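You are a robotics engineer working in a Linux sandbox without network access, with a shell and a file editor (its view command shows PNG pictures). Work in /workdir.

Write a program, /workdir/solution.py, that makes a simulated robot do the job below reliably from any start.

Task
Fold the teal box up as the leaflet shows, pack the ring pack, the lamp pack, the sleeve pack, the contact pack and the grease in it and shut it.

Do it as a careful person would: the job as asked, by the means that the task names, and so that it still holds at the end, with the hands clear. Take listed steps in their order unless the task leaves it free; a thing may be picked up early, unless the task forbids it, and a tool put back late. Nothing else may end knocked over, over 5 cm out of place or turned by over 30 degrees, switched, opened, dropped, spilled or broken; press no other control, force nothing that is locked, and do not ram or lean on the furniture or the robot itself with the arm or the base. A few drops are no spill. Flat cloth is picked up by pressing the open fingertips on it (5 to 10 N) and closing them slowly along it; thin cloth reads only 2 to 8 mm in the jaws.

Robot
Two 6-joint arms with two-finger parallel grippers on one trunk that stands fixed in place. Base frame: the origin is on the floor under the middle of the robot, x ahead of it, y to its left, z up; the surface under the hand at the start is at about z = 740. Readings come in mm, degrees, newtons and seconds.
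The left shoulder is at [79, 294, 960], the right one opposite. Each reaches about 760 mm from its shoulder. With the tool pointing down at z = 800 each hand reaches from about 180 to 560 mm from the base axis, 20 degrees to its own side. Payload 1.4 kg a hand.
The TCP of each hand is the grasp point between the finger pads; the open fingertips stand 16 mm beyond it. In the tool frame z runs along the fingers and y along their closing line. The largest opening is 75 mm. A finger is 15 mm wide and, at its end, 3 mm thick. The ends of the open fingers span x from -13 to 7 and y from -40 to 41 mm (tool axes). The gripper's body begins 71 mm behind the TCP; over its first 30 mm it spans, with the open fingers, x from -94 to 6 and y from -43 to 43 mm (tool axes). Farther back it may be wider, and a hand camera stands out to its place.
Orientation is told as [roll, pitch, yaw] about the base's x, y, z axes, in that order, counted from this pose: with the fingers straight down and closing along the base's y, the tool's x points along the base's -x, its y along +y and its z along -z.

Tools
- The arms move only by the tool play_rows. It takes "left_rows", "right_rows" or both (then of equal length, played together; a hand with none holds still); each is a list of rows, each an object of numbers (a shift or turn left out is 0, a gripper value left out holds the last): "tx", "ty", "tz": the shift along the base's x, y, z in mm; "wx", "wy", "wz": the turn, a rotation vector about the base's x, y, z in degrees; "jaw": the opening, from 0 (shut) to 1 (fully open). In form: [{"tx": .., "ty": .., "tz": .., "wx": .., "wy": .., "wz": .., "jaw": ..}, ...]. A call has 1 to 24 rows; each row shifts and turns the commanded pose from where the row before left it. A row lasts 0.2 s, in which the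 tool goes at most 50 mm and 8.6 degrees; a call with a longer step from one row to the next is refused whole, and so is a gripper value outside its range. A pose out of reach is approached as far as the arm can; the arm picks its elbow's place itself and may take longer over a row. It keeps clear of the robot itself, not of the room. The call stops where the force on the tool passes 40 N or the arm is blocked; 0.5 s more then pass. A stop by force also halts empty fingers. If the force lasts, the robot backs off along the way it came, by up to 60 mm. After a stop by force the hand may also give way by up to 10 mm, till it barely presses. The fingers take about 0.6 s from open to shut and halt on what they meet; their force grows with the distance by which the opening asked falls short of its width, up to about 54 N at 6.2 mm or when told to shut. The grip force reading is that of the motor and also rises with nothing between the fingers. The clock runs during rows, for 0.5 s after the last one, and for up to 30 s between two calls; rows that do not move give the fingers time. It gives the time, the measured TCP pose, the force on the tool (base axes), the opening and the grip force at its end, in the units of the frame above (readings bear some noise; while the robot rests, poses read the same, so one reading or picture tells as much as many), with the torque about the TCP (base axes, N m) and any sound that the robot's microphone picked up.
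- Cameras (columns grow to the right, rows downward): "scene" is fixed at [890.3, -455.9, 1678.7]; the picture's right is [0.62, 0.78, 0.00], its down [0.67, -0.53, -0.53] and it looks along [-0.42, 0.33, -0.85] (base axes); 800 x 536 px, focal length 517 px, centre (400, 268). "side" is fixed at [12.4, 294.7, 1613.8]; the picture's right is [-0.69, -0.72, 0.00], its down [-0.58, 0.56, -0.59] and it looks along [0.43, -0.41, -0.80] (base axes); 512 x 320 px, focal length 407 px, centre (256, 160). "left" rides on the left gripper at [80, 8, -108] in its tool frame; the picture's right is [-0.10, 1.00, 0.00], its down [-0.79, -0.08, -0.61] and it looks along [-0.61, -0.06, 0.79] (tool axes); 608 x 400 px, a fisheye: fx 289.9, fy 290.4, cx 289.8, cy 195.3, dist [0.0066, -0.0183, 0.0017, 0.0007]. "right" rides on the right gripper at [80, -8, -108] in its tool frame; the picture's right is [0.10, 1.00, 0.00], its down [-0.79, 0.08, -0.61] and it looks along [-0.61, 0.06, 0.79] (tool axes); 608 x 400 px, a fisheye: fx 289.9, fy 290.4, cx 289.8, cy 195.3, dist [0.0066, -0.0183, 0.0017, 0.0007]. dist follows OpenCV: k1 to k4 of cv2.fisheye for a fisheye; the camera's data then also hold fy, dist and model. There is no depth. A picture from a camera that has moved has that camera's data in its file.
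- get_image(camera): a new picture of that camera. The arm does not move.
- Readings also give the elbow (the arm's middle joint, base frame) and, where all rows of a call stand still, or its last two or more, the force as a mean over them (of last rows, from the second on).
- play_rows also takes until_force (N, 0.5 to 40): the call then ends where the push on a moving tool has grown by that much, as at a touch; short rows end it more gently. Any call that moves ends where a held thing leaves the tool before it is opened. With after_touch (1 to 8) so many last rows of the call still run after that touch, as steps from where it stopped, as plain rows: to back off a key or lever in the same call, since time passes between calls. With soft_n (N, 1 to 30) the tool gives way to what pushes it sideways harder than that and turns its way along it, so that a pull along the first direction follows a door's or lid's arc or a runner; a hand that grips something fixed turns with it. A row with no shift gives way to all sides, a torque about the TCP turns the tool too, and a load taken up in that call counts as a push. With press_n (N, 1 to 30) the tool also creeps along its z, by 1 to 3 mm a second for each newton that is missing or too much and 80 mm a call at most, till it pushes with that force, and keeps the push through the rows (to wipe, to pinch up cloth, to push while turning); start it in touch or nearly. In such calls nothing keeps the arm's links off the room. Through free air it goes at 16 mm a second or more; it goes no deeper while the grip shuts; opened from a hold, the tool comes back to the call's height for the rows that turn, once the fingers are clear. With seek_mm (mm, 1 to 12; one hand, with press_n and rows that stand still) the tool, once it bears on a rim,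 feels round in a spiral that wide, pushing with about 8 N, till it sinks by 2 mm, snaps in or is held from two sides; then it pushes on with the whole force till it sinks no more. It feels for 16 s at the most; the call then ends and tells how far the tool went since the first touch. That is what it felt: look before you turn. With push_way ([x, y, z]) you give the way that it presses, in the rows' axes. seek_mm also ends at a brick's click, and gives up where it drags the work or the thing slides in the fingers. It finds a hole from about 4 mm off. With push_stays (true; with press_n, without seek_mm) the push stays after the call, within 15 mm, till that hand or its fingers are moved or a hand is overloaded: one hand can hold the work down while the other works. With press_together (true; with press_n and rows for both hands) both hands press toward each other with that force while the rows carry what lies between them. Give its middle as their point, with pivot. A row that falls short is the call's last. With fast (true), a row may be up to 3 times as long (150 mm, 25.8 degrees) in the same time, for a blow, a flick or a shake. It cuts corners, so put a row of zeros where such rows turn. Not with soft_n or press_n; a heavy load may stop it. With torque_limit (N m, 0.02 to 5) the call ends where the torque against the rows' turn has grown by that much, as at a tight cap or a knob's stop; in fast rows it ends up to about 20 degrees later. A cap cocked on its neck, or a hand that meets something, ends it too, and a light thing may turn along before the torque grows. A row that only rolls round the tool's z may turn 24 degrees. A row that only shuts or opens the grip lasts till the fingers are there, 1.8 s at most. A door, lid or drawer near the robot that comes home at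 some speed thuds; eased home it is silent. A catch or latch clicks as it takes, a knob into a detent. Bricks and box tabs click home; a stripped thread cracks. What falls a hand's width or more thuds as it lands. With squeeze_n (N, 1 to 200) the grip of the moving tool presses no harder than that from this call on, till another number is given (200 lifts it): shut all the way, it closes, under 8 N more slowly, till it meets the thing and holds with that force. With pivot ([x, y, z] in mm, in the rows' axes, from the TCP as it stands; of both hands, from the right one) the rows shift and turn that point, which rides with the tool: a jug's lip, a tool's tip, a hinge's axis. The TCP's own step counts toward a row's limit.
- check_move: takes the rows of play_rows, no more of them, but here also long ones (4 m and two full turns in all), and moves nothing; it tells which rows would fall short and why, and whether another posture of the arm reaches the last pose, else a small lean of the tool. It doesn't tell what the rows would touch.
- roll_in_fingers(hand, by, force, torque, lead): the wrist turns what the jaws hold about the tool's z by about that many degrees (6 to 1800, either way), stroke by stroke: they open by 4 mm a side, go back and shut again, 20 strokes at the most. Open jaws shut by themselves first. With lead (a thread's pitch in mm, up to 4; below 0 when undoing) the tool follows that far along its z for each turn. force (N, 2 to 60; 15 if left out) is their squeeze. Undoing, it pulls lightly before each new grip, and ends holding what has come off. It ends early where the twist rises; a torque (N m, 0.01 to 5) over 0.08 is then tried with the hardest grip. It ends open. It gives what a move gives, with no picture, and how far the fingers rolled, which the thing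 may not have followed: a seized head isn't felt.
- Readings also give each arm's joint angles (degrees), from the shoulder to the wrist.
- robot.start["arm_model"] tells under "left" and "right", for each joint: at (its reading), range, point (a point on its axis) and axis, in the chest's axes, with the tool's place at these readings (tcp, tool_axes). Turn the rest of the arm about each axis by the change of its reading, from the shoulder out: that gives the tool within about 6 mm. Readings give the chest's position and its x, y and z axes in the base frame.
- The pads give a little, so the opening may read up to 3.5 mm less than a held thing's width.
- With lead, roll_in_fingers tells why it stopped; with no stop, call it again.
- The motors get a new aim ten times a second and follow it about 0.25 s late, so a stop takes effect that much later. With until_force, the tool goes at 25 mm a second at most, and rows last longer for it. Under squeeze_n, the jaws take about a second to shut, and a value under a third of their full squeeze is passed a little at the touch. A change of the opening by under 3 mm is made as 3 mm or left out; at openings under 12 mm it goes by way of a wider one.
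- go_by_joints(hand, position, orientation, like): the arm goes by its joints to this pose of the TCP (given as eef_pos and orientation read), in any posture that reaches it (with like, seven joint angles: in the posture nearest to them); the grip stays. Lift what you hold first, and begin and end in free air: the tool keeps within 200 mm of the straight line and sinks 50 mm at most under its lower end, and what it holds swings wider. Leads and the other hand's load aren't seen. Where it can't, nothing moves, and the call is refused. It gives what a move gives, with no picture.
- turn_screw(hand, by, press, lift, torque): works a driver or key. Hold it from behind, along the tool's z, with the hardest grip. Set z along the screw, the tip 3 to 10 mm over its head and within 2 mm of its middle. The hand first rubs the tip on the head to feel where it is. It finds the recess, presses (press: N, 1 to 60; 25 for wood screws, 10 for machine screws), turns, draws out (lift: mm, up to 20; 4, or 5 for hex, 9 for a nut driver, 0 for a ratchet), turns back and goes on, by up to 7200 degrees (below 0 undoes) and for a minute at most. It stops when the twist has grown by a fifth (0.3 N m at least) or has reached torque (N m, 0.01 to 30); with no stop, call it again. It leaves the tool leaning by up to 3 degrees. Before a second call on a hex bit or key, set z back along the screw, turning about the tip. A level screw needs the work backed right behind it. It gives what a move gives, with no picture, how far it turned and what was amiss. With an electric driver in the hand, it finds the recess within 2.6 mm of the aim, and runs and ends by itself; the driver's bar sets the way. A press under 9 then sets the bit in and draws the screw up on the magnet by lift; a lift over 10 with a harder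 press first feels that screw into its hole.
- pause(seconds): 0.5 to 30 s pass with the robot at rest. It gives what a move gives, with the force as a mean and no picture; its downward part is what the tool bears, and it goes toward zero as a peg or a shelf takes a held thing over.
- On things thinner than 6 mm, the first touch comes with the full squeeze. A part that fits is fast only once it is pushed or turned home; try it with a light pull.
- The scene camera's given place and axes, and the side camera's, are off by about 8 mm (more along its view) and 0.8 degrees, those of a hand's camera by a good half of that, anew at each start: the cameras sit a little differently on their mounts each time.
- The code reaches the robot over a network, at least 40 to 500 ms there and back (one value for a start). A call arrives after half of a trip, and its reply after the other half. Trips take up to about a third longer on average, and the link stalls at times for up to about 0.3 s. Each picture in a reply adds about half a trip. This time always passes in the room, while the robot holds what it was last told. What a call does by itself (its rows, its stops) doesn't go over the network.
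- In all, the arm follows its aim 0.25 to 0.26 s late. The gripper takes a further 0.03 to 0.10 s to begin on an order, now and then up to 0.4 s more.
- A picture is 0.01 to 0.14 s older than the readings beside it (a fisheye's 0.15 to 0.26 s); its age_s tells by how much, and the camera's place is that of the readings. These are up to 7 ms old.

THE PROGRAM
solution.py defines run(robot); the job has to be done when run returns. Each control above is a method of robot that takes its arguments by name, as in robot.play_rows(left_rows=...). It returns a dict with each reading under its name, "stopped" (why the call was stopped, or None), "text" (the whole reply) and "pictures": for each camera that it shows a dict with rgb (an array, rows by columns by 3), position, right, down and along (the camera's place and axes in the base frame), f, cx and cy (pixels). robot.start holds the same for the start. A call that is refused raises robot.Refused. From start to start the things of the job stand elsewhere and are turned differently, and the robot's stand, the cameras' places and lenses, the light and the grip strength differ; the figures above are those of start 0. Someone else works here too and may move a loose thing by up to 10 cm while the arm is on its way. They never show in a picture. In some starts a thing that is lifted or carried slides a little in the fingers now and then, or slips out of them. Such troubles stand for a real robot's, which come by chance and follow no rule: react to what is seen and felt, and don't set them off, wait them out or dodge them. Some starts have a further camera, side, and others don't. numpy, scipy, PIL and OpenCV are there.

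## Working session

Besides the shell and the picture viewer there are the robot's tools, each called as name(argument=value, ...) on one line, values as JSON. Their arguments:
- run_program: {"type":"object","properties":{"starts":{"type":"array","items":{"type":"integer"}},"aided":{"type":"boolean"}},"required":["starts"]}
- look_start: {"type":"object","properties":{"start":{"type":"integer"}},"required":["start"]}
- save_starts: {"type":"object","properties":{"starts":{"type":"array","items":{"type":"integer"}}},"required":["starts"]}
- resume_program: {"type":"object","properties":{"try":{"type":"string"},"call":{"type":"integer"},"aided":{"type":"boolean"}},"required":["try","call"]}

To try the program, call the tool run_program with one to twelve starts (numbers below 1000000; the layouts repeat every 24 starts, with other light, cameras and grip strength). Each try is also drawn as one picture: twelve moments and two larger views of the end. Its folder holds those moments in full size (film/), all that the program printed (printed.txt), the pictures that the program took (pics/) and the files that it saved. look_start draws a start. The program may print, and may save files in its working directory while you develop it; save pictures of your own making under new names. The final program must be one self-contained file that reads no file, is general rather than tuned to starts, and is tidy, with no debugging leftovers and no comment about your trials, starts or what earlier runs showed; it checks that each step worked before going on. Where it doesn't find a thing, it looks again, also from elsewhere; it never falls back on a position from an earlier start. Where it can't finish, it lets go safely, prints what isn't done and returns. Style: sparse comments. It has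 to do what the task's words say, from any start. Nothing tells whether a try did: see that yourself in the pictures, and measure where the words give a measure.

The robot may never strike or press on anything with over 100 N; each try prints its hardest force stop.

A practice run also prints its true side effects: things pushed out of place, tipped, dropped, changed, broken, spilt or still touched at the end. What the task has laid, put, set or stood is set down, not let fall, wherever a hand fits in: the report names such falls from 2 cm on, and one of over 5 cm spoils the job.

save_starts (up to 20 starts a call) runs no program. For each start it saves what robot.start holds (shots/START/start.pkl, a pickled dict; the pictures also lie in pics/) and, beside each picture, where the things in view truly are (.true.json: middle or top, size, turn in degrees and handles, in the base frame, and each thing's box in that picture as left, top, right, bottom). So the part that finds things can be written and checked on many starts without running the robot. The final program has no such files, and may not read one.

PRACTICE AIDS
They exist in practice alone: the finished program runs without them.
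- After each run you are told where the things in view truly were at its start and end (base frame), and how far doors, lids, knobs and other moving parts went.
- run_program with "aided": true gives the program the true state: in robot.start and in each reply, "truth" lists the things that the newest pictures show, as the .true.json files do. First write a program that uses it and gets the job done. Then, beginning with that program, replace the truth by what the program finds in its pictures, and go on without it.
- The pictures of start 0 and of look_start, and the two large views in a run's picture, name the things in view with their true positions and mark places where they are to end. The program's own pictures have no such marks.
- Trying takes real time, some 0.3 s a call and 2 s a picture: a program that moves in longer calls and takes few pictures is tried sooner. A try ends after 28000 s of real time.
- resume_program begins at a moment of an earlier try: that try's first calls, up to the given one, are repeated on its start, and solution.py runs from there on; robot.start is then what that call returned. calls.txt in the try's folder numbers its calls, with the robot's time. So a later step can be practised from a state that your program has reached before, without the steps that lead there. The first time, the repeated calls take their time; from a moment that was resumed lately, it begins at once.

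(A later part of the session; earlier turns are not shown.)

```bash
cd /workdir && wc -l src/*.py && ls runs | tail -20
```

```text
  284 src/a_core.py
   76 src/b_model.py
  275 src/c_vision.py
  126 src/d_hands.py
  274 src/e_goods.py
  442 src/f_fold.py
   79 src/g_job.py
 1556 total
074_start2
074_start3
074_start32
074_start4
075_start10
075_start12
075_start14
075_start15
075_start2
075_start32
076_start0
076_start13
076_start16
076_start18
076_start19
076_start21
076_start22
076_start5
076_start6
076_start7
```

```bash
cd /workdir && cat src/a_core.py src/b_model.py
```

```text
import contextlib
import itertools
import re

import cv2
import numpy as np
from scipy import ndimage
from scipy.optimize import least_squares
from scipy.spatial import cKDTree
from scipy.spatial.transform import Rotation

TABLE = 740.0
X, Y, Z = np.eye(3)
HANDS = ("left", "right")


class Trouble(Exception):
    """A step did not work."""


# ---------------------------------------------------------------- geometry

def vec(*a):
    return np.array(a, float)


def unit(v):
    return v / (np.linalg.norm(v) + 1e-12)


def turn(axis, deg):
    x, y, z = axis
    K = np.array([[0, -z, y], [z, 0, -x], [-y, x, 0]])
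    a = np.radians(deg)
    return np.eye(3) + np.sin(a) * K + (1 - np.cos(a)) * K @ K


def rotvec(v):
    return turn(unit(v), np.linalg.norm(v))


def logrot(R):
    return Rotation.from_matrix(R).as_rotvec(degrees=True)


def heading(deg):
    return turn(Z, deg) @ X


def bearing(v):
    return np.degrees(np.arctan2(v[1], v[0]))


def wrap(deg):
    return (deg + 180) % 360 - 180


def tool(body, tilt=0, toward=0):
    """Fingers down, the gripper's body toward one bearing, the tips tilted toward another."""
    return turn(heading(toward - 90), tilt) @ turn(Z, body) @ np.diag([-1.0, 1, -1])


# ---------------------------------------------------------------- arms

TIP = vec(0, 0, 16)
STIFFNESS = vec(80, 80, 80, 10, 10, 10)   # N m / rad
BENDING = vec(0, .07, .08, .4, .45, 0)    # degrees / N m that the readings miss
MOST_GIVE = 100.0, 16.0                   # mm, degrees; much more counts as a blocked arm
REST = vec(0, 0, 90, 0, 90, 0)
ALONG, WALL = heading(102), -672.0        # the arms keep to the left of this plane


class Arm:
    """Kinematics of one arm. errors: joint offsets, shift, camera shift, camera turn."""

    def __init__(self, name):
        self.name = name
        self.sign = s = 1 if name == "right" else -1
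        self.base = vec(60, -300 * s, 960)
        self.points = self.base + [[0, 0, 0], [20, 0, 0], [20, 0, 264], [265, 0, 324], [339, 0, 324], [339, 0, 324]]
        self.axes = np.array([Z * s, Y, Y, Y, -Z * s, X * s])
        self.errors = np.zeros(15)
        self.q = self.aim = None
        self.lag = np.zeros(6)

    def chain(self, q):
        R, t, P, A = np.eye(3), np.zeros(3), [], []
        for point, axis, angle in zip(self.points, self.axes, q - REST):
            P.append(R @ point + t)
            A.append(R @ axis)
            R = R @ turn(axis, angle)
            t = P[-1] - R @ point
        return R @ (self.base + [505.3, 0, 280]) + t, R @ turn(Y, 90), np.array(P), np.array(A)

    def fk(self, q):
        return self.chain(q)[:2]

    def ik(self, p, R):
        """Joint angles, and the room that is left to the nearest limit."""
        x, _, z = R.T
        wrist = p - 166.3 * z - 44 * x
        out = heading(bearing(wrist - self.base))
        pitch = np.arctan2(-z[2], z @ out)
        up = out * np.sin(pitch) + Z * np.cos(pitch)
        J = wrist - self.base - 74 * (out * np.cos(pitch) - Z * np.sin(pitch)) - 20 * out
        span = np.linalg.norm(J)
        a, b, d = 264, 252.2, np.clip(span, 20, 515)
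        q2 = 90 - np.degrees(np.arctan2(J[2], J @ out) + np.arccos((a * a + d * d - b * b) / (2 * a * d)))
        q3 = 193.76 - np.degrees(np.arccos((a * a + b * b - d * d) / (2 * a * b)))
        q4 = np.degrees(pitch) - q2 - q3 + 90
        side = self.sign * np.degrees(np.arcsin(z @ np.cross(Z, out)))
        q6 = self.sign * np.degrees(np.arctan2(x @ np.cross(up, z), -x @ up))
        room = min((510 - span) / 2, 88 - abs(q4), 75 - abs(side), 118 - abs(q6), 165 - q3,
                   (p[0] + R[0] @ [80, 0, -108] - 190) / 3, (p[0] + R[0] @ [-94, 0, -90] - 165) / 3,
                   (wrist[0] - 180) / 3, (J[0] + 20 * out[0] - 132) / 2,
                   (min((wrist + 110 * up) @ ALONG, wrist @ ALONG - 20) - WALL - 40) / 3)
        return vec(self.sign * bearing(out), q2, q3, q4, 90 - side, q6), room

    def sag(self, q):
        p, R, P, A = self.chain(q)
        loads = ((P[1:3].mean(0), 1.2, 1), (P[2:4].mean(0), 1.0, 2), (P[4], .5, 3), (p + R @ [-44, 0, -110], 1.0, 5))
        torque = sum(np.cross(at - P, -9.81e-3 * kg * Z) * (np.arange(6) <= last)[:, None] for at, kg, last in loads)
        return BENDING * (torque * A).sum(1)

    def shift(self, errors):
        q = vec(0, 20, 90, 70, 90, 0)
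        return errors[6:9] + self.fk(q)[0] - self.fk(q + np.r_[0, 0, 0, errors[3:6]])[0]

    def true_pose(self, q, errors=None):
        errors = self.errors if errors is None else errors
        p, R = self.fk(q + errors[:6] + self.sag(q))
        return p + self.shift(errors), R

    def command(self, point, R, at=TIP, force=None):
        """Joint aim that puts the tool's point `at` on `point` while it pushes with `force`."""
        q = self.ik(point - R @ at - self.shift(self.errors), R)[0] - self.errors[:6]
        q = q - self.sag(q) + self.lag
        if force is not None:
            p, R, P, A = self.chain(q)
            give = np.degrees(np.cross(A, p + R @ at - P) @ force / 1000 / STIFFNESS)
            p1, R1 = self.fk(q + give)
            q = q + give / max(1, np.linalg.norm(p1 - p) / MOST_GIVE[0], np.linalg.norm(logrot(R1 @ R.T)) / MOST_GIVE[1])
        return q


class Way:
    """A waypoint: where the tool's point `at` goes, its axes, the opening in mm and the push."""

    def __init__(self, point=None, R=None, jaw=None, force=None, at=None):
        self.point, self.R, self.jaw, self.force, self.at = point, R, jaw, force, at


def line(start, end, step):
    """Rows (place, axes, opening) from one pose to another."""
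    (p, R), (p1, R1, jaw) = start, end
    w = logrot(R1 @ R.T)
    n = int(max(np.linalg.norm(p1 - p) / step, np.linalg.norm(w) / 8)) + 1
    return [(p + (p1 - p) * k / n, rotvec(w * k / n) @ R, jaw) for k in range(1, n + 1)]


class Motion:
    """Moves the hands along waypoints that are given in a frame on the table."""

    def __init__(self, robot):
        self.robot = robot
        self.arms = {h: Arm(h) for h in HANDS}
        self.origin, self.axes = vec(0, 0, TABLE), np.eye(3)
        self.read, self.clicks = {}, 0
        self.take(robot.start)
        self.want = {}
        for h in HANDS:
            self.resync(h)

    def take(self, reply):
        self.read.update(reply)
        for h, arm in self.arms.items():
            if h + "_eef_pos" in reply:
                R = Rotation.from_euler("xyz", reply[h + "_orientation"], degrees=True).as_matrix() @ tool(0)
                arm.q = arm.ik(vec(*reply[h + "_eef_pos"]), R)[0]
        return reply

    def call(self, name, **args):
        reply = getattr(self.robot, name)(**args)
        self.clicks += reply["text"].count("click")
        return self.take(reply)

    def resync(self, h):
        arm = self.arms[h]
        arm.aim = arm.fk(arm.q)
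        self.relax(h)

    def relax(self, h):
        """The next waypoints count from where the hand is."""
        arm = self.arms[h]
        p, R = arm.true_pose(arm.q)
        self.want[h], arm.lag = Way(p + R @ TIP, R, at=TIP), np.zeros(6)

    def restate(self, h):
        """A stop leaves the commanded pose a little unknown; this sets it outright."""
        p, R = self.arms[h].aim
        self.call("go_by_joints", hand=h, position=p.tolist(), like=list(self.read[h + "_joint angles"]),
                  orientation=Rotation.from_matrix(R @ tool(0).T).as_euler("xyz", degrees=True).tolist())

    def trim(self, h):
        """Makes up for what the joints trail by, as long as the hand goes on the same way."""
        arm = self.arms[h]
        arm.lag = np.clip(arm.ik(*arm.aim)[0] - arm.q, -2.5, 2.5)

    def world(self, p):
        return self.origin + self.axes @ p

    def local(self, p):
        return (p - self.origin) @ self.axes

    def tip(self, h, at=TIP):
        p, R = self.arms[h].true_pose(self.arms[h].q)
        return self.local(p + R @ at)

    def resolve(self, h, way):
        """Fills what the waypoint leaves out from the one before, and gives the joint aim."""
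        last = self.want[h]
        at = last.at if way.at is None else way.at
        point = last.point + last.R @ (at - last.at) if way.point is None else self.world(way.point)
        R = last.R if way.R is None else self.axes @ way.R
        force = None if way.force is None else self.axes @ way.force
        self.want[h] = Way(point, R, way.jaw, force, at)
        return self.arms[h].command(point, R, at, force)

    def go(self, step=45, **hands):
        """Straight lines, at most `step` mm a row."""
        paths = {}
        for h in HANDS:
            pose = self.arms[h].aim
            for way in hands.pop(h, ()):
                start, pose = pose, self.arms[h].fk(self.resolve(h, way))
                paths.setdefault(h, []).extend(line(start, (*pose, way.jaw), step))
        self.play(paths, **hands)

    def fly(self, carrying=False, **hands):
        """Through free air, by the joints."""
        paths = {}
        for h, ways in hands.items():
            arm = self.arms[h]
            q, arm.lag = arm.ik(*arm.aim)[0], np.zeros(6)
            for way in ways:
                q1 = self.resolve(h, way)
                for n in range(1, 80):
                    poses = [arm.fk(q + (q1 - q) * k / n) for k in range(n + 1)]
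                    if all(np.linalg.norm(a[0] - b[0]) < 48 and np.trace(a[1] @ b[1].T) > 2.9785
                           for a, b in zip(poses, poses[1:])):
                        break
                paths.setdefault(h, []).extend((*pose, way.jaw) for pose in poses[1:])
                q = q1
        self.play(paths, carrying)

    def play(self, paths, carrying=False, **options):
        """Card that slips in the fingers stops a call. Unless a thing is being carried, the paths are then taken up again."""
        slips = 0
        while any(paths.values()):
            parts, args = {h: path[:24] for h, path in paths.items() if path}, {}
            count = max(map(len, parts.values()))
            for h, part in parts.items():
                arm, rows = self.arms[h], []
                for p, R, jaw in part:
                    step = np.r_[p - arm.aim[0], logrot(R @ arm.aim[1].T)]
                    rows.append(dict(zip(("tx", "ty", "tz", "wx", "wy", "wz"), np.round(step, 4).tolist())))
                    if jaw is not None:
                        rows[-1]["jaw"] = float(np.clip(jaw / 75, 0, 1))
                    arm.aim = p, R
                args[h + "_rows"] = rows + [{"tx": 0.0}] * (count - len(rows))
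            reply = self.call("play_rows", **args, **options)
            slip = re.search(r"row (\d+).*left the tool", reply["stopped"] or "")
            if slip and not carrying and (slips := slips + 1) < 5:
                for h, arm in self.arms.items():
                    first, *rest = paths.get(h, [])[int(slip[1]) - 1:] or [(*arm.aim, None)]
                    arm.aim = arm.fk(arm.q)
                    paths[h] = line(arm.aim, first, 20) + rest
                continue
            halted = [h for h in HANDS if reply["stopped"] or h + " hand out of reach" in reply["text"]]
            for h in halted:
                self.resync(h)
            if halted:
                raise Trouble(reply["stopped"] or "a pose was out of reach")
            paths = {h: path[24:] for h, path in paths.items()}
# ---------------------------------------------------------------- the box and the goods
# Box frame: origin under the middle of the base, x to the near side, y to the lid.

def mirrored(half):
    return half + [(-x, y) for x, y in half[::-1]]


END = {1: "near", -1: "far"}
PANELS = {  # parent, a point of the crease, bearing away from the crease, outline
    "base": (None, (0, 0), 0, mirrored([(101.5, -86.8), (101.5, 86.4)])),
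    "front": ("base", (0, -86.8), 270, mirrored([(102, -86.8), (102, -139.7)])),
    "rim": ("front", (0, -139.7), 270, mirrored([(98.5, -139.7), (98.5, -146.5)])),
    "inner": ("rim", (0, -146.5), 270,
              mirrored([(98.5, -146.5), (96, -198.5), (74, -198.5), (72, -201.5), (41, -201.5), (39, -198.5)])),
    "back": ("base", (0, 86.4), 90, mirrored([(102, 86.4), (102, 139.2)])),
    "lid": ("back", (0, 139.2), 90, mirrored([(97.1, 139.2), (97.1, 303)])),
    "flap": ("lid", (0, 303), 90, mirrored([(92, 303), (81, 350)])),
}
for s, end in END.items():
    PANELS[end + " side"] = ("base", (101.5 * s, 0), 90 - 90 * s,
                             [(x * s, y) for x, y in ((101.5, -84), (155, -84), (155, 84), (101.5, 84))])
    PANELS[end + " wing"] = ("lid", (97.1 * s, 240), 90 - 90 * s, [
        (x * s, y) for x, y in ((97.1, 146), (110, 151), (122, 162), (133, 178), (143, 198), (143, 281), (97.1, 297))])
    for t, which in ((-1, " front ear"), (1, " back ear")):
        PANELS[end + which] = (end + " side", (124 * s, 83 * t), 90 * t, [
            (x * s, y * t) for x, y in ((105, 83), (105, 143.5), (143, 143.5), (153.5, 123), (153.5, 83))])
NAMES = list(PANELS)
CARD = 3.0

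GOODS = {  # length, width, height, hue, place in the box
    "ring pack": (66, 48, 20, 214, (-48, 37)),
    "grease": (49, 49, 21, 139, (46, 40)),
    "sleeve pack": (60, 36, 20, 3, (-56, -34)),
    "contact pack": (64, 32, 18, 268, (57, -32)),
    "lamp pack": (66, 40, 22, 47, (1, -31)),
}


def crease(name):
    _, point, out, _ = PANELS[name]
    return vec(*point, CARD / 2), out


class Blank:
    """Points round the edge of each panel, and where they go as the creases turn."""

    def __init__(self):
        self.parent = [NAMES.index(PANELS[n][0] or n) for n in NAMES]
        self.pivot = np.array([crease(n)[0] for n in NAMES])
        self.axis = np.array([heading(crease(n)[1] - 90) for n in NAMES])
        self.carries = np.eye(len(NAMES), dtype=bool)
        rings = []
        for k, name in enumerate(NAMES):
            self.carries[k] |= self.carries[self.parent[k]]
            corners = np.array([(x, y, CARD / 2) for x, y in PANELS[name][3]])
            rings.append(np.concatenate([np.linspace(a, b, int(np.linalg.norm(b - a) / 7) + 1, endpoint=False)
                                         for a, b in zip(corners, np.roll(corners, -1, 0))]))
        self.points = np.concatenate(rings)
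        self.panel = np.repeat(np.arange(len(rings)), [len(r) for r in rings])
        self.rings = [np.flatnonzero(self.panel == k) for k in range(len(rings))]
        self.after = np.concatenate([np.roll(r, -1) for r in self.rings])
        self.before = np.concatenate([np.roll(r, 1) for r in self.rings])

    def fold(self, origin, axes, angles):
        """The points, and each panel's axes and pivot. angles[0] belongs to the base and is idle."""
        R, t = [axes], [origin]
        for k in range(1, len(NAMES)):
            j = self.parent[k]
            R.append(R[j] @ turn(self.axis[k], angles[k]))
            t.append(t[j] + (R[j] - R[k]) @ self.pivot[k])
        R, t = np.array(R), np.array(t)
        return (np.einsum("nij,nj->ni", R[self.panel], self.points) + t[self.panel], R,
                np.einsum("nij,nj->ni", R, self.pivot) + t)


BLANK = Blank()
```

```bash
cd /workdir && cat src/c_vision.py src/d_hands.py
```

```text
# ---------------------------------------------------------------- pictures

def sample(image, uv):
    return ndimage.map_coordinates(image, [uv[..., 1], uv[..., 0]], order=1, mode="nearest")


class View:
    """A picture, sorted into card and background. A camera's pose is (place, axes as columns)."""

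    def __init__(self, picture, hand=None, arm=None):
        self.picture, self.hand = picture, hand
        self.pose = vec(*picture["position"]), np.array([picture[k] for k in ("right", "down", "along")], float).T
        if hand:
            self.q = arm.q
            p, R = arm.fk(arm.q)
            self.mount = (self.pose[0] - p) @ R, R.T @ self.pose[1]
        self.rgb = cv2.GaussianBlur(picture["rgb"].astype(np.float32), (0, 0), .8)
        self.hue, self.sat, self.val = cv2.split(cv2.cvtColor(self.rgb, cv2.COLOR_RGB2HSV))
        beige = (self.hue > 15) & (self.hue < 80) & (self.sat > .04) & (self.sat < .5)
        bright = self.val[beige & (self.val > 90)]
        self.light = np.median(bright) if bright.size else 150
        self.ground = beige & (self.val > .38 * self.light)
        self.teal = (abs(self.hue - 180) < 19) & (self.sat > .33) & (self.val > .1 * self.light)
        self.vote = (self.teal * 1.0 - self.ground)[::2, ::2].astype(np.float32)

    def project(self, P, pose):
        c, k = (P - pose[0]) @ pose[1], self.picture
        if k.get("model") == "fisheye":
            r = np.hypot(c[..., 0], c[..., 1]) + 1e-9
            angle = np.arctan2(r, c[..., 2])
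            scale = angle * np.polyval([*k["dist"][::-1], 1], np.minimum(angle, 1.4) ** 2) / r
        else:
            scale = 1 / np.maximum(c[..., 2], 20)
        return c[..., :2] * scale[..., None] * (k["f"], k.get("fy", k["f"])) + (k["cx"], k["cy"])

    def onto(self, uv, pose, z):
        """Where the pixel's ray meets a level plane."""
        k = self.picture
        xy = (uv - (k["cx"], k["cy"])) / (k["f"], k.get("fy", k["f"]))
        r = np.hypot(*xy) + 1e-9
        ray = pose[1] @ np.r_[xy, r / np.tan(r) if k.get("model") == "fisheye" else 1]
        return pose[0] + ray * (z - pose[0][2]) / min(ray[2], -.02)

    def inside(self, uv, margin=2):
        return ((uv > margin) & (uv < np.array(self.val.shape[::-1]) - 1 - margin)).all(-1)

    def edges(self):
        """Points where card borders on background, with the outward normals."""
        mask = self.teal.astype(np.uint8)
        loops = [c[:, 0] for c in cv2.findContours(mask, cv2.RETR_LIST, cv2.CHAIN_APPROX_NONE)[0] if len(c) > 40]
        uv = np.concatenate(loops + [np.zeros((1, 2))]).astype(float)
        gy, gx = np.gradient(cv2.GaussianBlur(mask.astype(np.float32), (0, 0), 1.5))
        normal = -np.stack([sample(gx, uv), sample(gy, uv)], 1)
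        normal /= np.linalg.norm(normal, axis=1)[:, None] + 1e-9
        steps = np.arange(-3.5, 3.6, .5)
        red = sample(self.rgb[..., 0], uv[:, None] + normal[:, None] * steps[:, None])
        rise = np.clip((red - red[:, :1]) / np.maximum(red[:, -1:] - red[:, :1], 1), 0, 1)
        good = (red[:, -1] > red[:, 0] + 15) & (sample(self.ground * 1.0, uv + 4 * normal) > .5) & self.inside(uv, 4)
        offset = 3.5 - (rise[:, 1:] + rise[:, :-1]).sum(1) / 4
        return (uv + normal * offset[:, None])[good], normal[good]

    def cover(self, uv, shrink=1):
        mask = np.zeros(self.teal[::shrink, ::shrink].shape, np.uint8)
        corners = np.round(uv * 4 / shrink).astype(np.int32)
        for ring in BLANK.rings:
            cv2.fillPoly(mask, [corners[ring]], 1, shift=2)
        return mask

    def overlap(self, P, pose):
        return float(self.vote.ravel() @ self.cover(self.project(P, pose), 2).ravel())

    def outline(self, P, R, pose):
        """The blank's silhouette: indices of its points, their places on the card's face and outward normals."""
        uv = self.project(P, pose)
        along = uv[BLANK.after] - uv[BLANK.before]
        normal = along[:, ::-1] * (1, -1) / (np.linalg.norm(along, axis=1)[:, None] + 1e-9)
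        mask = self.cover(uv)
        ahead, behind = (sample(mask, uv + normal * d) > 0 for d in (2.5, -2.5))
        index = np.flatnonzero((ahead != behind) & self.inside(uv, 5))
        normal = normal[index] * np.where(ahead[index], -1, 1)[:, None]
        half = R[BLANK.panel[index], :, 2] * CARD / 2
        outward = np.sign(((self.project(P[index] + half, pose) - uv[index]) * normal).sum(1))
        return index, P[index] + half * outward[:, None], normal

    def spot(self, name, pose, z):
        """Places (misfit, x, y, yaw) where one of the goods may lie at height z."""
        length, width, height, hue, _ = GOODS[name]
        off = abs(wrap(self.hue - hue))
        mask = (off < 17) & (self.sat > (.58 if name == "lamp pack" else .36)) & (self.val > .16 * self.light)
        mask = cv2.medianBlur(mask.astype(np.uint8), 3)
        count, labels, stats, _ = cv2.connectedComponentsWithStats(cv2.dilate(mask, np.ones((7, 7), np.uint8)))
        ways = np.array([heading(a)[:2] for a in range(0, 360, 15)])
        if length == width:
            body = np.array([heading(a) * width / 2 + Z * h for a in range(0, 360, 15) for h in (height - 6, height)])
        else:
            body = np.array([(x * length, y * width, h) for x in (-.5, .5) for y in (-.5, .5) for h in (1, height)])
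        found = []
        for k in np.argsort(-stats[1:, 4])[:4] + 1:
            uv = np.argwhere((labels == k) & (mask > 0))[:, ::-1]
            middle = self.onto(uv.mean(0), pose, z + height * .8)
            scale = np.linalg.norm(middle - pose[0]) / self.picture["f"]
            if not .12 < len(uv) * scale ** 2 / (length * width) < 2:
                continue
            reach = (uv @ ways.T).max(0) + 1

            def misfit(x):
                P = body @ turn(Z, x[2]).T + (x[0], x[1], z)
                return ((self.project(P, pose) @ ways.T).max(0) - reach) * scale

            fits = [least_squares(misfit, (*middle[:2], yaw), loss="soft_l1", max_nfev=12)
                    for yaw in ((0,) if length == width else (0, 60, 120))]
            best = min(fits, key=lambda f: f.cost)
            found.append((float(np.sqrt(np.mean(best.fun ** 2))), *best.x))
        return sorted(found)


# ---------------------------------------------------------------- keeping track

ARM_DOUBT = [.4, .7, .7, 4, 1.3, 2.8, 3, 3, 3, 4, 3, 4, .4, .4, .4]
FINGERTIPS = np.array([(6, -39.3, 13), (6, 39.3, 13)])
SLOT = {"left": slice(0, 15), "right": slice(15, 30)}
BOX, SHAKE, LIFT, BENDS = slice(30, 33), slice(33, 39), slice(39, 42), slice(42, None)


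class Eyes(Motion):
    """Fits the blank's outline to each picture. One Kalman filter holds both arms' errors and the box's place."""

    def __init__(self, robot):
        super().__init__(robot)
        self.state = np.zeros(33)
        self.cov = np.diag(np.square(ARM_DOUBT * 2 + [300, 300, 90]))
        self.angles = dict.fromkeys(NAMES, 0.0)
        self.doubt = dict.fromkeys(NAMES, .7)

    def view(self, h):
        return View(self.call("get_image", camera=h)["pictures"][h], h, self.arms[h])

    def camera(self, view, state=None):
        state = self.state if state is None else state
        if not view.hand:
            return view.pose
        errors = state[SLOT[view.hand]]
        p, R = self.arms[view.hand].true_pose(view.q, errors)
        return p + R @ (view.mount[0] + errors[9:12]), R @ rotvec(errors[12:]) @ view.mount[1]

    def put(self, x, y, yaw):
        self.state[BOX] = x, y, yaw
        self.origin, self.axes = vec(x, y, TABLE), turn(Z, yaw)

    def believe(self, state, cov):
        self.state, self.cov = state, cov
        self.put(*state[BOX])
        for h, arm in self.arms.items():
            arm.errors = state[SLOT[h]].copy()

    def unsure(self, mm):
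        self.cov[BOX, BOX] += np.diag([mm, mm, mm / 2.5]) ** 2

    def expect(self, name, angle, doubt):
        self.angles[name], self.doubt[name] = angle, doubt

    @staticmethod
    def folded(x):
        z, roll, pitch = x[LIFT]
        return BLANK.fold(vec(x[30], x[31], TABLE + z), turn(Z, x[32]) @ rotvec(vec(roll, pitch, 0)), x[BENDS])

    def search(self, view, x, spread):
        """Moves and folds the blank, one number at a time, till it covers what is teal."""
        pose, x, start = self.camera(view, x), x.copy(), x.copy()
        free = [k for k in range(30, len(x)) if (k < 33 and spread[k] > 1) or (k >= 42 and spread[k] > 9)]

        def score(x):
            return view.overlap(self.folded(x)[0], pose) - 6 * np.sum(((x - start)[free] / spread[free]) ** 2)

        best = score(x)
        for share in (1, .5, .25):
            for _ in range(8):
                before = best
                for k in free:
                    for step in np.array((1, -1) if k < 33 else (1, -1, 2, -2)) * share * min(spread[k], 12 if k == 32 else 40):
                        trial = x.copy()
                        trial[k] += step
                        if (value := score(trial)) > best:
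                            best, x = value, trial
                if best == before:
                    break
        return x, best

    def fit(self, view, rough=False):
        """Takes in one picture. False, and nothing is changed, if the outline doesn't fit."""
        shake = [.8] * 3 + [.2] * 3 if view.hand else [9] * 3 + [.9] * 3
        lift = [.3, .1, .1] if max(self.angles.values()) < 40 else [1.5, .8, .8]
        prior = np.r_[self.state, np.zeros(9), [self.angles[n] for n in NAMES]]
        spread = np.r_[np.sqrt(np.diag(self.cov)), shake, lift, [self.doubt[n] for n in NAMES]]
        weight = np.diag(spread ** -2.0)
        weight[:33, :33] = np.linalg.inv(self.cov)
        x = self.search(view, prior, spread)[0]
        uv, normal = view.edges()
        if len(uv) < 60:
            return False
        tree = cKDTree(np.c_[uv, normal * 12])
        twist = np.zeros((6, len(x)))
        twist[:, SHAKE] = np.eye(6)
        for turn_no, scale in enumerate((30, 20, 14, 10) * bool(rough) + (8, 6, 5, 4, 3, 2, 2, 1.5, 1.5, 1.2)):
            place, axes = self.camera(view, x)
            if view.hand and turn_no % 5 == 0:
                for k in range(len(x))[SLOT[view.hand]]:
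                    p, R = self.camera(view, x + .2 * (np.arange(len(x)) == k))
                    twist[:, k] = np.r_[p - place, logrot(R @ axes.T)] / .2
            pose = place + x[SHAKE][:3], rotvec(x[SHAKE][3:]) @ axes
            P, R, pivots = self.folded(x)
            index, P, n = view.outline(P, R, pose)
            at = view.project(P, pose)
            apart, nearest = tree.query(np.c_[at, n * 12])
            miss = ((at - uv[nearest]) * n).sum(1)
            trust = (apart < 3 * scale + 4) / (1 + (miss / scale) ** 2) ** 2
            g = np.stack([((view.project(P + e * .1, pose) - at) * n).sum(1) / .1 for e in (X, Y, Z)], 1)
            lever = np.radians(np.cross(P - vec(x[30], x[31], TABLE), g))
            J = -np.c_[g, np.radians(np.cross(P - pose[0], g))] @ twist
            J[:, BOX], J[:, LIFT] = np.c_[g[:, :2], lever[:, 2]], np.c_[g[:, 2], (lever @ R[0])[:, :2]]
            hinge = np.einsum("kij,kj->ki", R, BLANK.axis)
            J[:, BENDS] = np.radians(np.cross(P, g) @ hinge.T - g @ np.cross(hinge, pivots).T) * BLANK.carries[BLANK.panel[index]]
            J[:, BENDS.start] = 0
            w = trust / max(.7, scale / 3) ** 2 / max(1, trust.sum() / 50)
            H = weight + J.T @ (J * w[:, None])
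            x = x - np.linalg.solve(H, J.T @ (w * miss) + weight @ (x - prior))
        outside, inside = (sample(view.vote, (at + n * d) / 2) for d in (5, -5))
        matched = (apart < 7) & (abs(miss) < 2.5)
        against = ~matched & ((outside > .5) | (inside < -.5))
        self.quality = matched.sum(), against.sum()
        if matched.sum() < 25 or against.sum() > .6 * matched.sum():
            return False
        cov = np.linalg.inv(H)
        self.believe(x[:33], cov[:33, :33])
        for name, angle, variance in zip(NAMES, x[BENDS], np.diag(cov)[BENDS]):
            self.expect(name, angle, min(self.doubt[name], 3 * np.sqrt(variance) + 2))
        return True

    def sight_fingertips(self, views):
        """The open fingertips in a hand's own pictures tell how its camera sits."""
        view, seen = views[0], []
        brightest = np.max([v.val / v.light for v in views], 0)
        for uv in view.project(FINGERTIPS, view.mount):
            window = uv + np.stack(np.meshgrid(np.arange(-24, 24, .25), np.arange(-24, 30, .25)), -1)
            labels = ndimage.label(sample(brightest, window) < .3)[0]
            dark = window[labels == np.bincount(labels[-1], minlength=2)[1:].argmax() + 1]
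            if not len(dark):
                return
            seen.append(dark[dark[:, 1] < dark[:, 1].min() + 3].mean(0))

        def misfit(state):
            errors = state[SLOT[view.hand]]
            return (view.project(FINGERTIPS, (view.mount[0] + errors[9:12], rotvec(errors[12:]) @ view.mount[1])) - seen).ravel()

        miss = misfit(self.state)
        J = np.transpose([misfit(self.state + step * .1) - miss for step in np.eye(33)]) / .1
        weight = np.linalg.inv(J @ self.cov @ J.T + .5 * np.eye(4))
        if miss @ weight @ miss < 30:
            gain = self.cov @ J.T @ weight
            self.believe(self.state - gain @ miss, self.cov - gain @ J @ self.cov)

    def discover(self, view):
        """Looks for the flat blank anywhere in the picture."""
        count, _, stats, middles = cv2.connectedComponentsWithStats(view.teal.astype(np.uint8))
        if count < 2:
            return False
        middle = view.onto(middles[1 + np.argmax(stats[1:, 4])], self.camera(view), TABLE)
        x, spread = np.r_[self.state, np.zeros(9 + len(NAMES))], np.zeros(42 + len(NAMES))
        spread[BOX] = 40
        tries = []
        for yaw in range(0, 360, 30):
            x[BOX] = *(middle - 70 * heading(yaw + 90))[:2], yaw
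            tries.append(self.search(view, x, spread))
        self.put(*max(tries, key=lambda t: t[1])[0][BOX])
        return self.fit(view, rough=True)
# ---------------------------------------------------------------- small moves

HULL = np.array([(x, y, -71) for x in (-94, 6) for y in (-43, 43)] + [(102, y, z) for y in (-26, 26) for z in (-90, -130)])


def finger(side, jaw):
    return TIP + Y * side * jaw / 2


def astride(out, body, roll, pitch):
    """Jaws closing along bearing `out`; roll lifts the outer finger, pitch leans along the crease."""
    return turn(heading(out - 90), roll) @ tool(out + body, pitch, out + 90)


def landing(p):
    return [Way(p + Z * 14), Way(p + Z * 7), Way(p + Z), Way(p - Z * 4)]


def backed(way, mm, jaw):
    return Way(way.point - way.R[:, 2] * mm, way.R, jaw, at=way.at)


class Hands(Eyes):
    def __init__(self, robot):
        super().__init__(robot)
        self.holding = {}

    def radial(self, h, p):
        d = (self.world(p) - self.arms[h].base) @ self.axes
        return bearing(d), np.hypot(d[0], d[1])

    def lean(self, h, p):
        a, r = self.radial(h, p)
        return tool(a, np.clip((r - 350) / 6.5, -8, 42), a)

    def ease(self, h, *ways):
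        """Room of the waypoints to the joints' limits and to the table; more than 9 is no better."""
        arm, room = self.arms[h], 9
        for way in ways:
            R, p = self.axes @ way.R, self.world(way.point)
            aim = arm.fk(arm.command(p, R, way.at, None if way.force is None else self.axes @ way.force))
            tcp = p - R @ way.at
            room = min(room, arm.ik(*aim)[1], arm.ik(tcp, R)[1] - 3, (HULL @ R[2]).min() + tcp[2] - TABLE - 12)
        return room

    def easiest(self, h, ways, cost, *choices):
        """Of all combinations of the choices, the one whose waypoints are reached best for its cost."""
        best = -np.inf, None
        for option in sorted(itertools.product(*choices), key=lambda o: cost(*o)):
            if 9 - cost(*option) > best[0]:
                best = max(best, (self.ease(h, *ways(*option)) - cost(*option), option), key=lambda b: b[0])
        return best[1]

    def placed(self, p, R, jaw=None):
        """A waypoint given in the robot's frame."""
        return Way(self.local(p), self.axes.T @ R, jaw, at=TIP)

    def offset(self, x, y, yaw):
        return self.local(vec(x, y, TABLE)), wrap(yaw - self.state[BOX][2])

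    def opening(self, h):
        return self.read[h + "_opening"]

    def shut_jaws(self, h, force=200):
        self.go(**{h: [Way(jaw=0)] * 4}, squeeze_n=force)
        self.arms[h].lag = np.zeros(6)
        return self.opening(h)

    def pinch(self, h, what):
        if self.shut_jaws(h) < 1.2:
            raise Trouble("missed the " + what)

    def hold(self, h, p, press, R=None):
        """Presses the box to the table with the shut fingertips."""
        if self.holding.get(h) != tuple(p):
            self.rise(h)
            self.fly(**{h: [Way(p + Z * 95, self.lean(h, p) if R is None else R, 0, at=TIP)]})
            self.go(**{h: landing(p) + [Way(p, force=-Z * press)]}, step=20)
            self.holding[h] = tuple(p)

    def rise(self, *hands):
        ways = {h: [Way(), Way(self.tip(h) * [1, 1, 0] + Z * 110, at=TIP)] for h in hands if self.tip(h)[2] < 80}
        for h in hands:
            self.holding.pop(h, None)
        if ways:
            self.go(**ways, step=35)

    def park(self, *hands):
        self.rise(*hands)
        self.fly(**{h: [self.placed(vec(330, -300 * self.arms[h].sign, 930), tool(20 * self.arms[h].sign))] for h in hands})

    def urge(self, h, way, u, extra=0, within=2.5, most=35):
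        """Aims beyond the waypoint, along u, till the soft arm has got there."""
        for _ in range(4):
            self.go(**{h: [Way(way.point + u * extra, way.R, way.jaw, way.force, way.at)]}, step=10)
            short = (way.point - self.tip(h, self.want[h].at)) @ u
            if short < within or extra == most:
                break
            extra = min(extra + short * 1.1, most)
        return extra

    def above(self, h, p):
        """Waypoints to a pose from which the hand's camera looks down on p."""
        a = self.radial(h, p)[0]

        def ways(tilt, near):
            return [Way(p + heading(a) * (near - 21 - 3.6 * tilt) + Z * 175, tool(a, tilt, a), at=TIP)]

        return ways(*self.easiest(h, ways, lambda tilt, near: abs(tilt - 14) / 8 + abs(near) / 15,
                                  (-6, 4, 14, 24, 34), (-40, 0, 40, 80))) + [Way()] * 2

    def look(self, h, x=0, y=0, moved=3):
        """Finds the box anew from above one of its points; if that fails, from round about."""
        self.unsure(moved)
        self.rise(h)
        for attempt, (dx, dy) in enumerate(((0, 0), (-40, 30), (40, 60))):
            self.fly(**{h: self.above(h, vec(x + dx, y - dy * self.arms[h].sign, 0))})
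            if self.fit(self.view(h), rough=moved > 15 or attempt > 0):
                return
            self.unsure(30)
        raise Trouble("lost sight of the box")

    def measure(self, h, name, guess, doubt, x, y, moved=3):
        self.expect(name, guess, doubt)
        self.look(h, x, y, moved)
        return self.angles[name]
```

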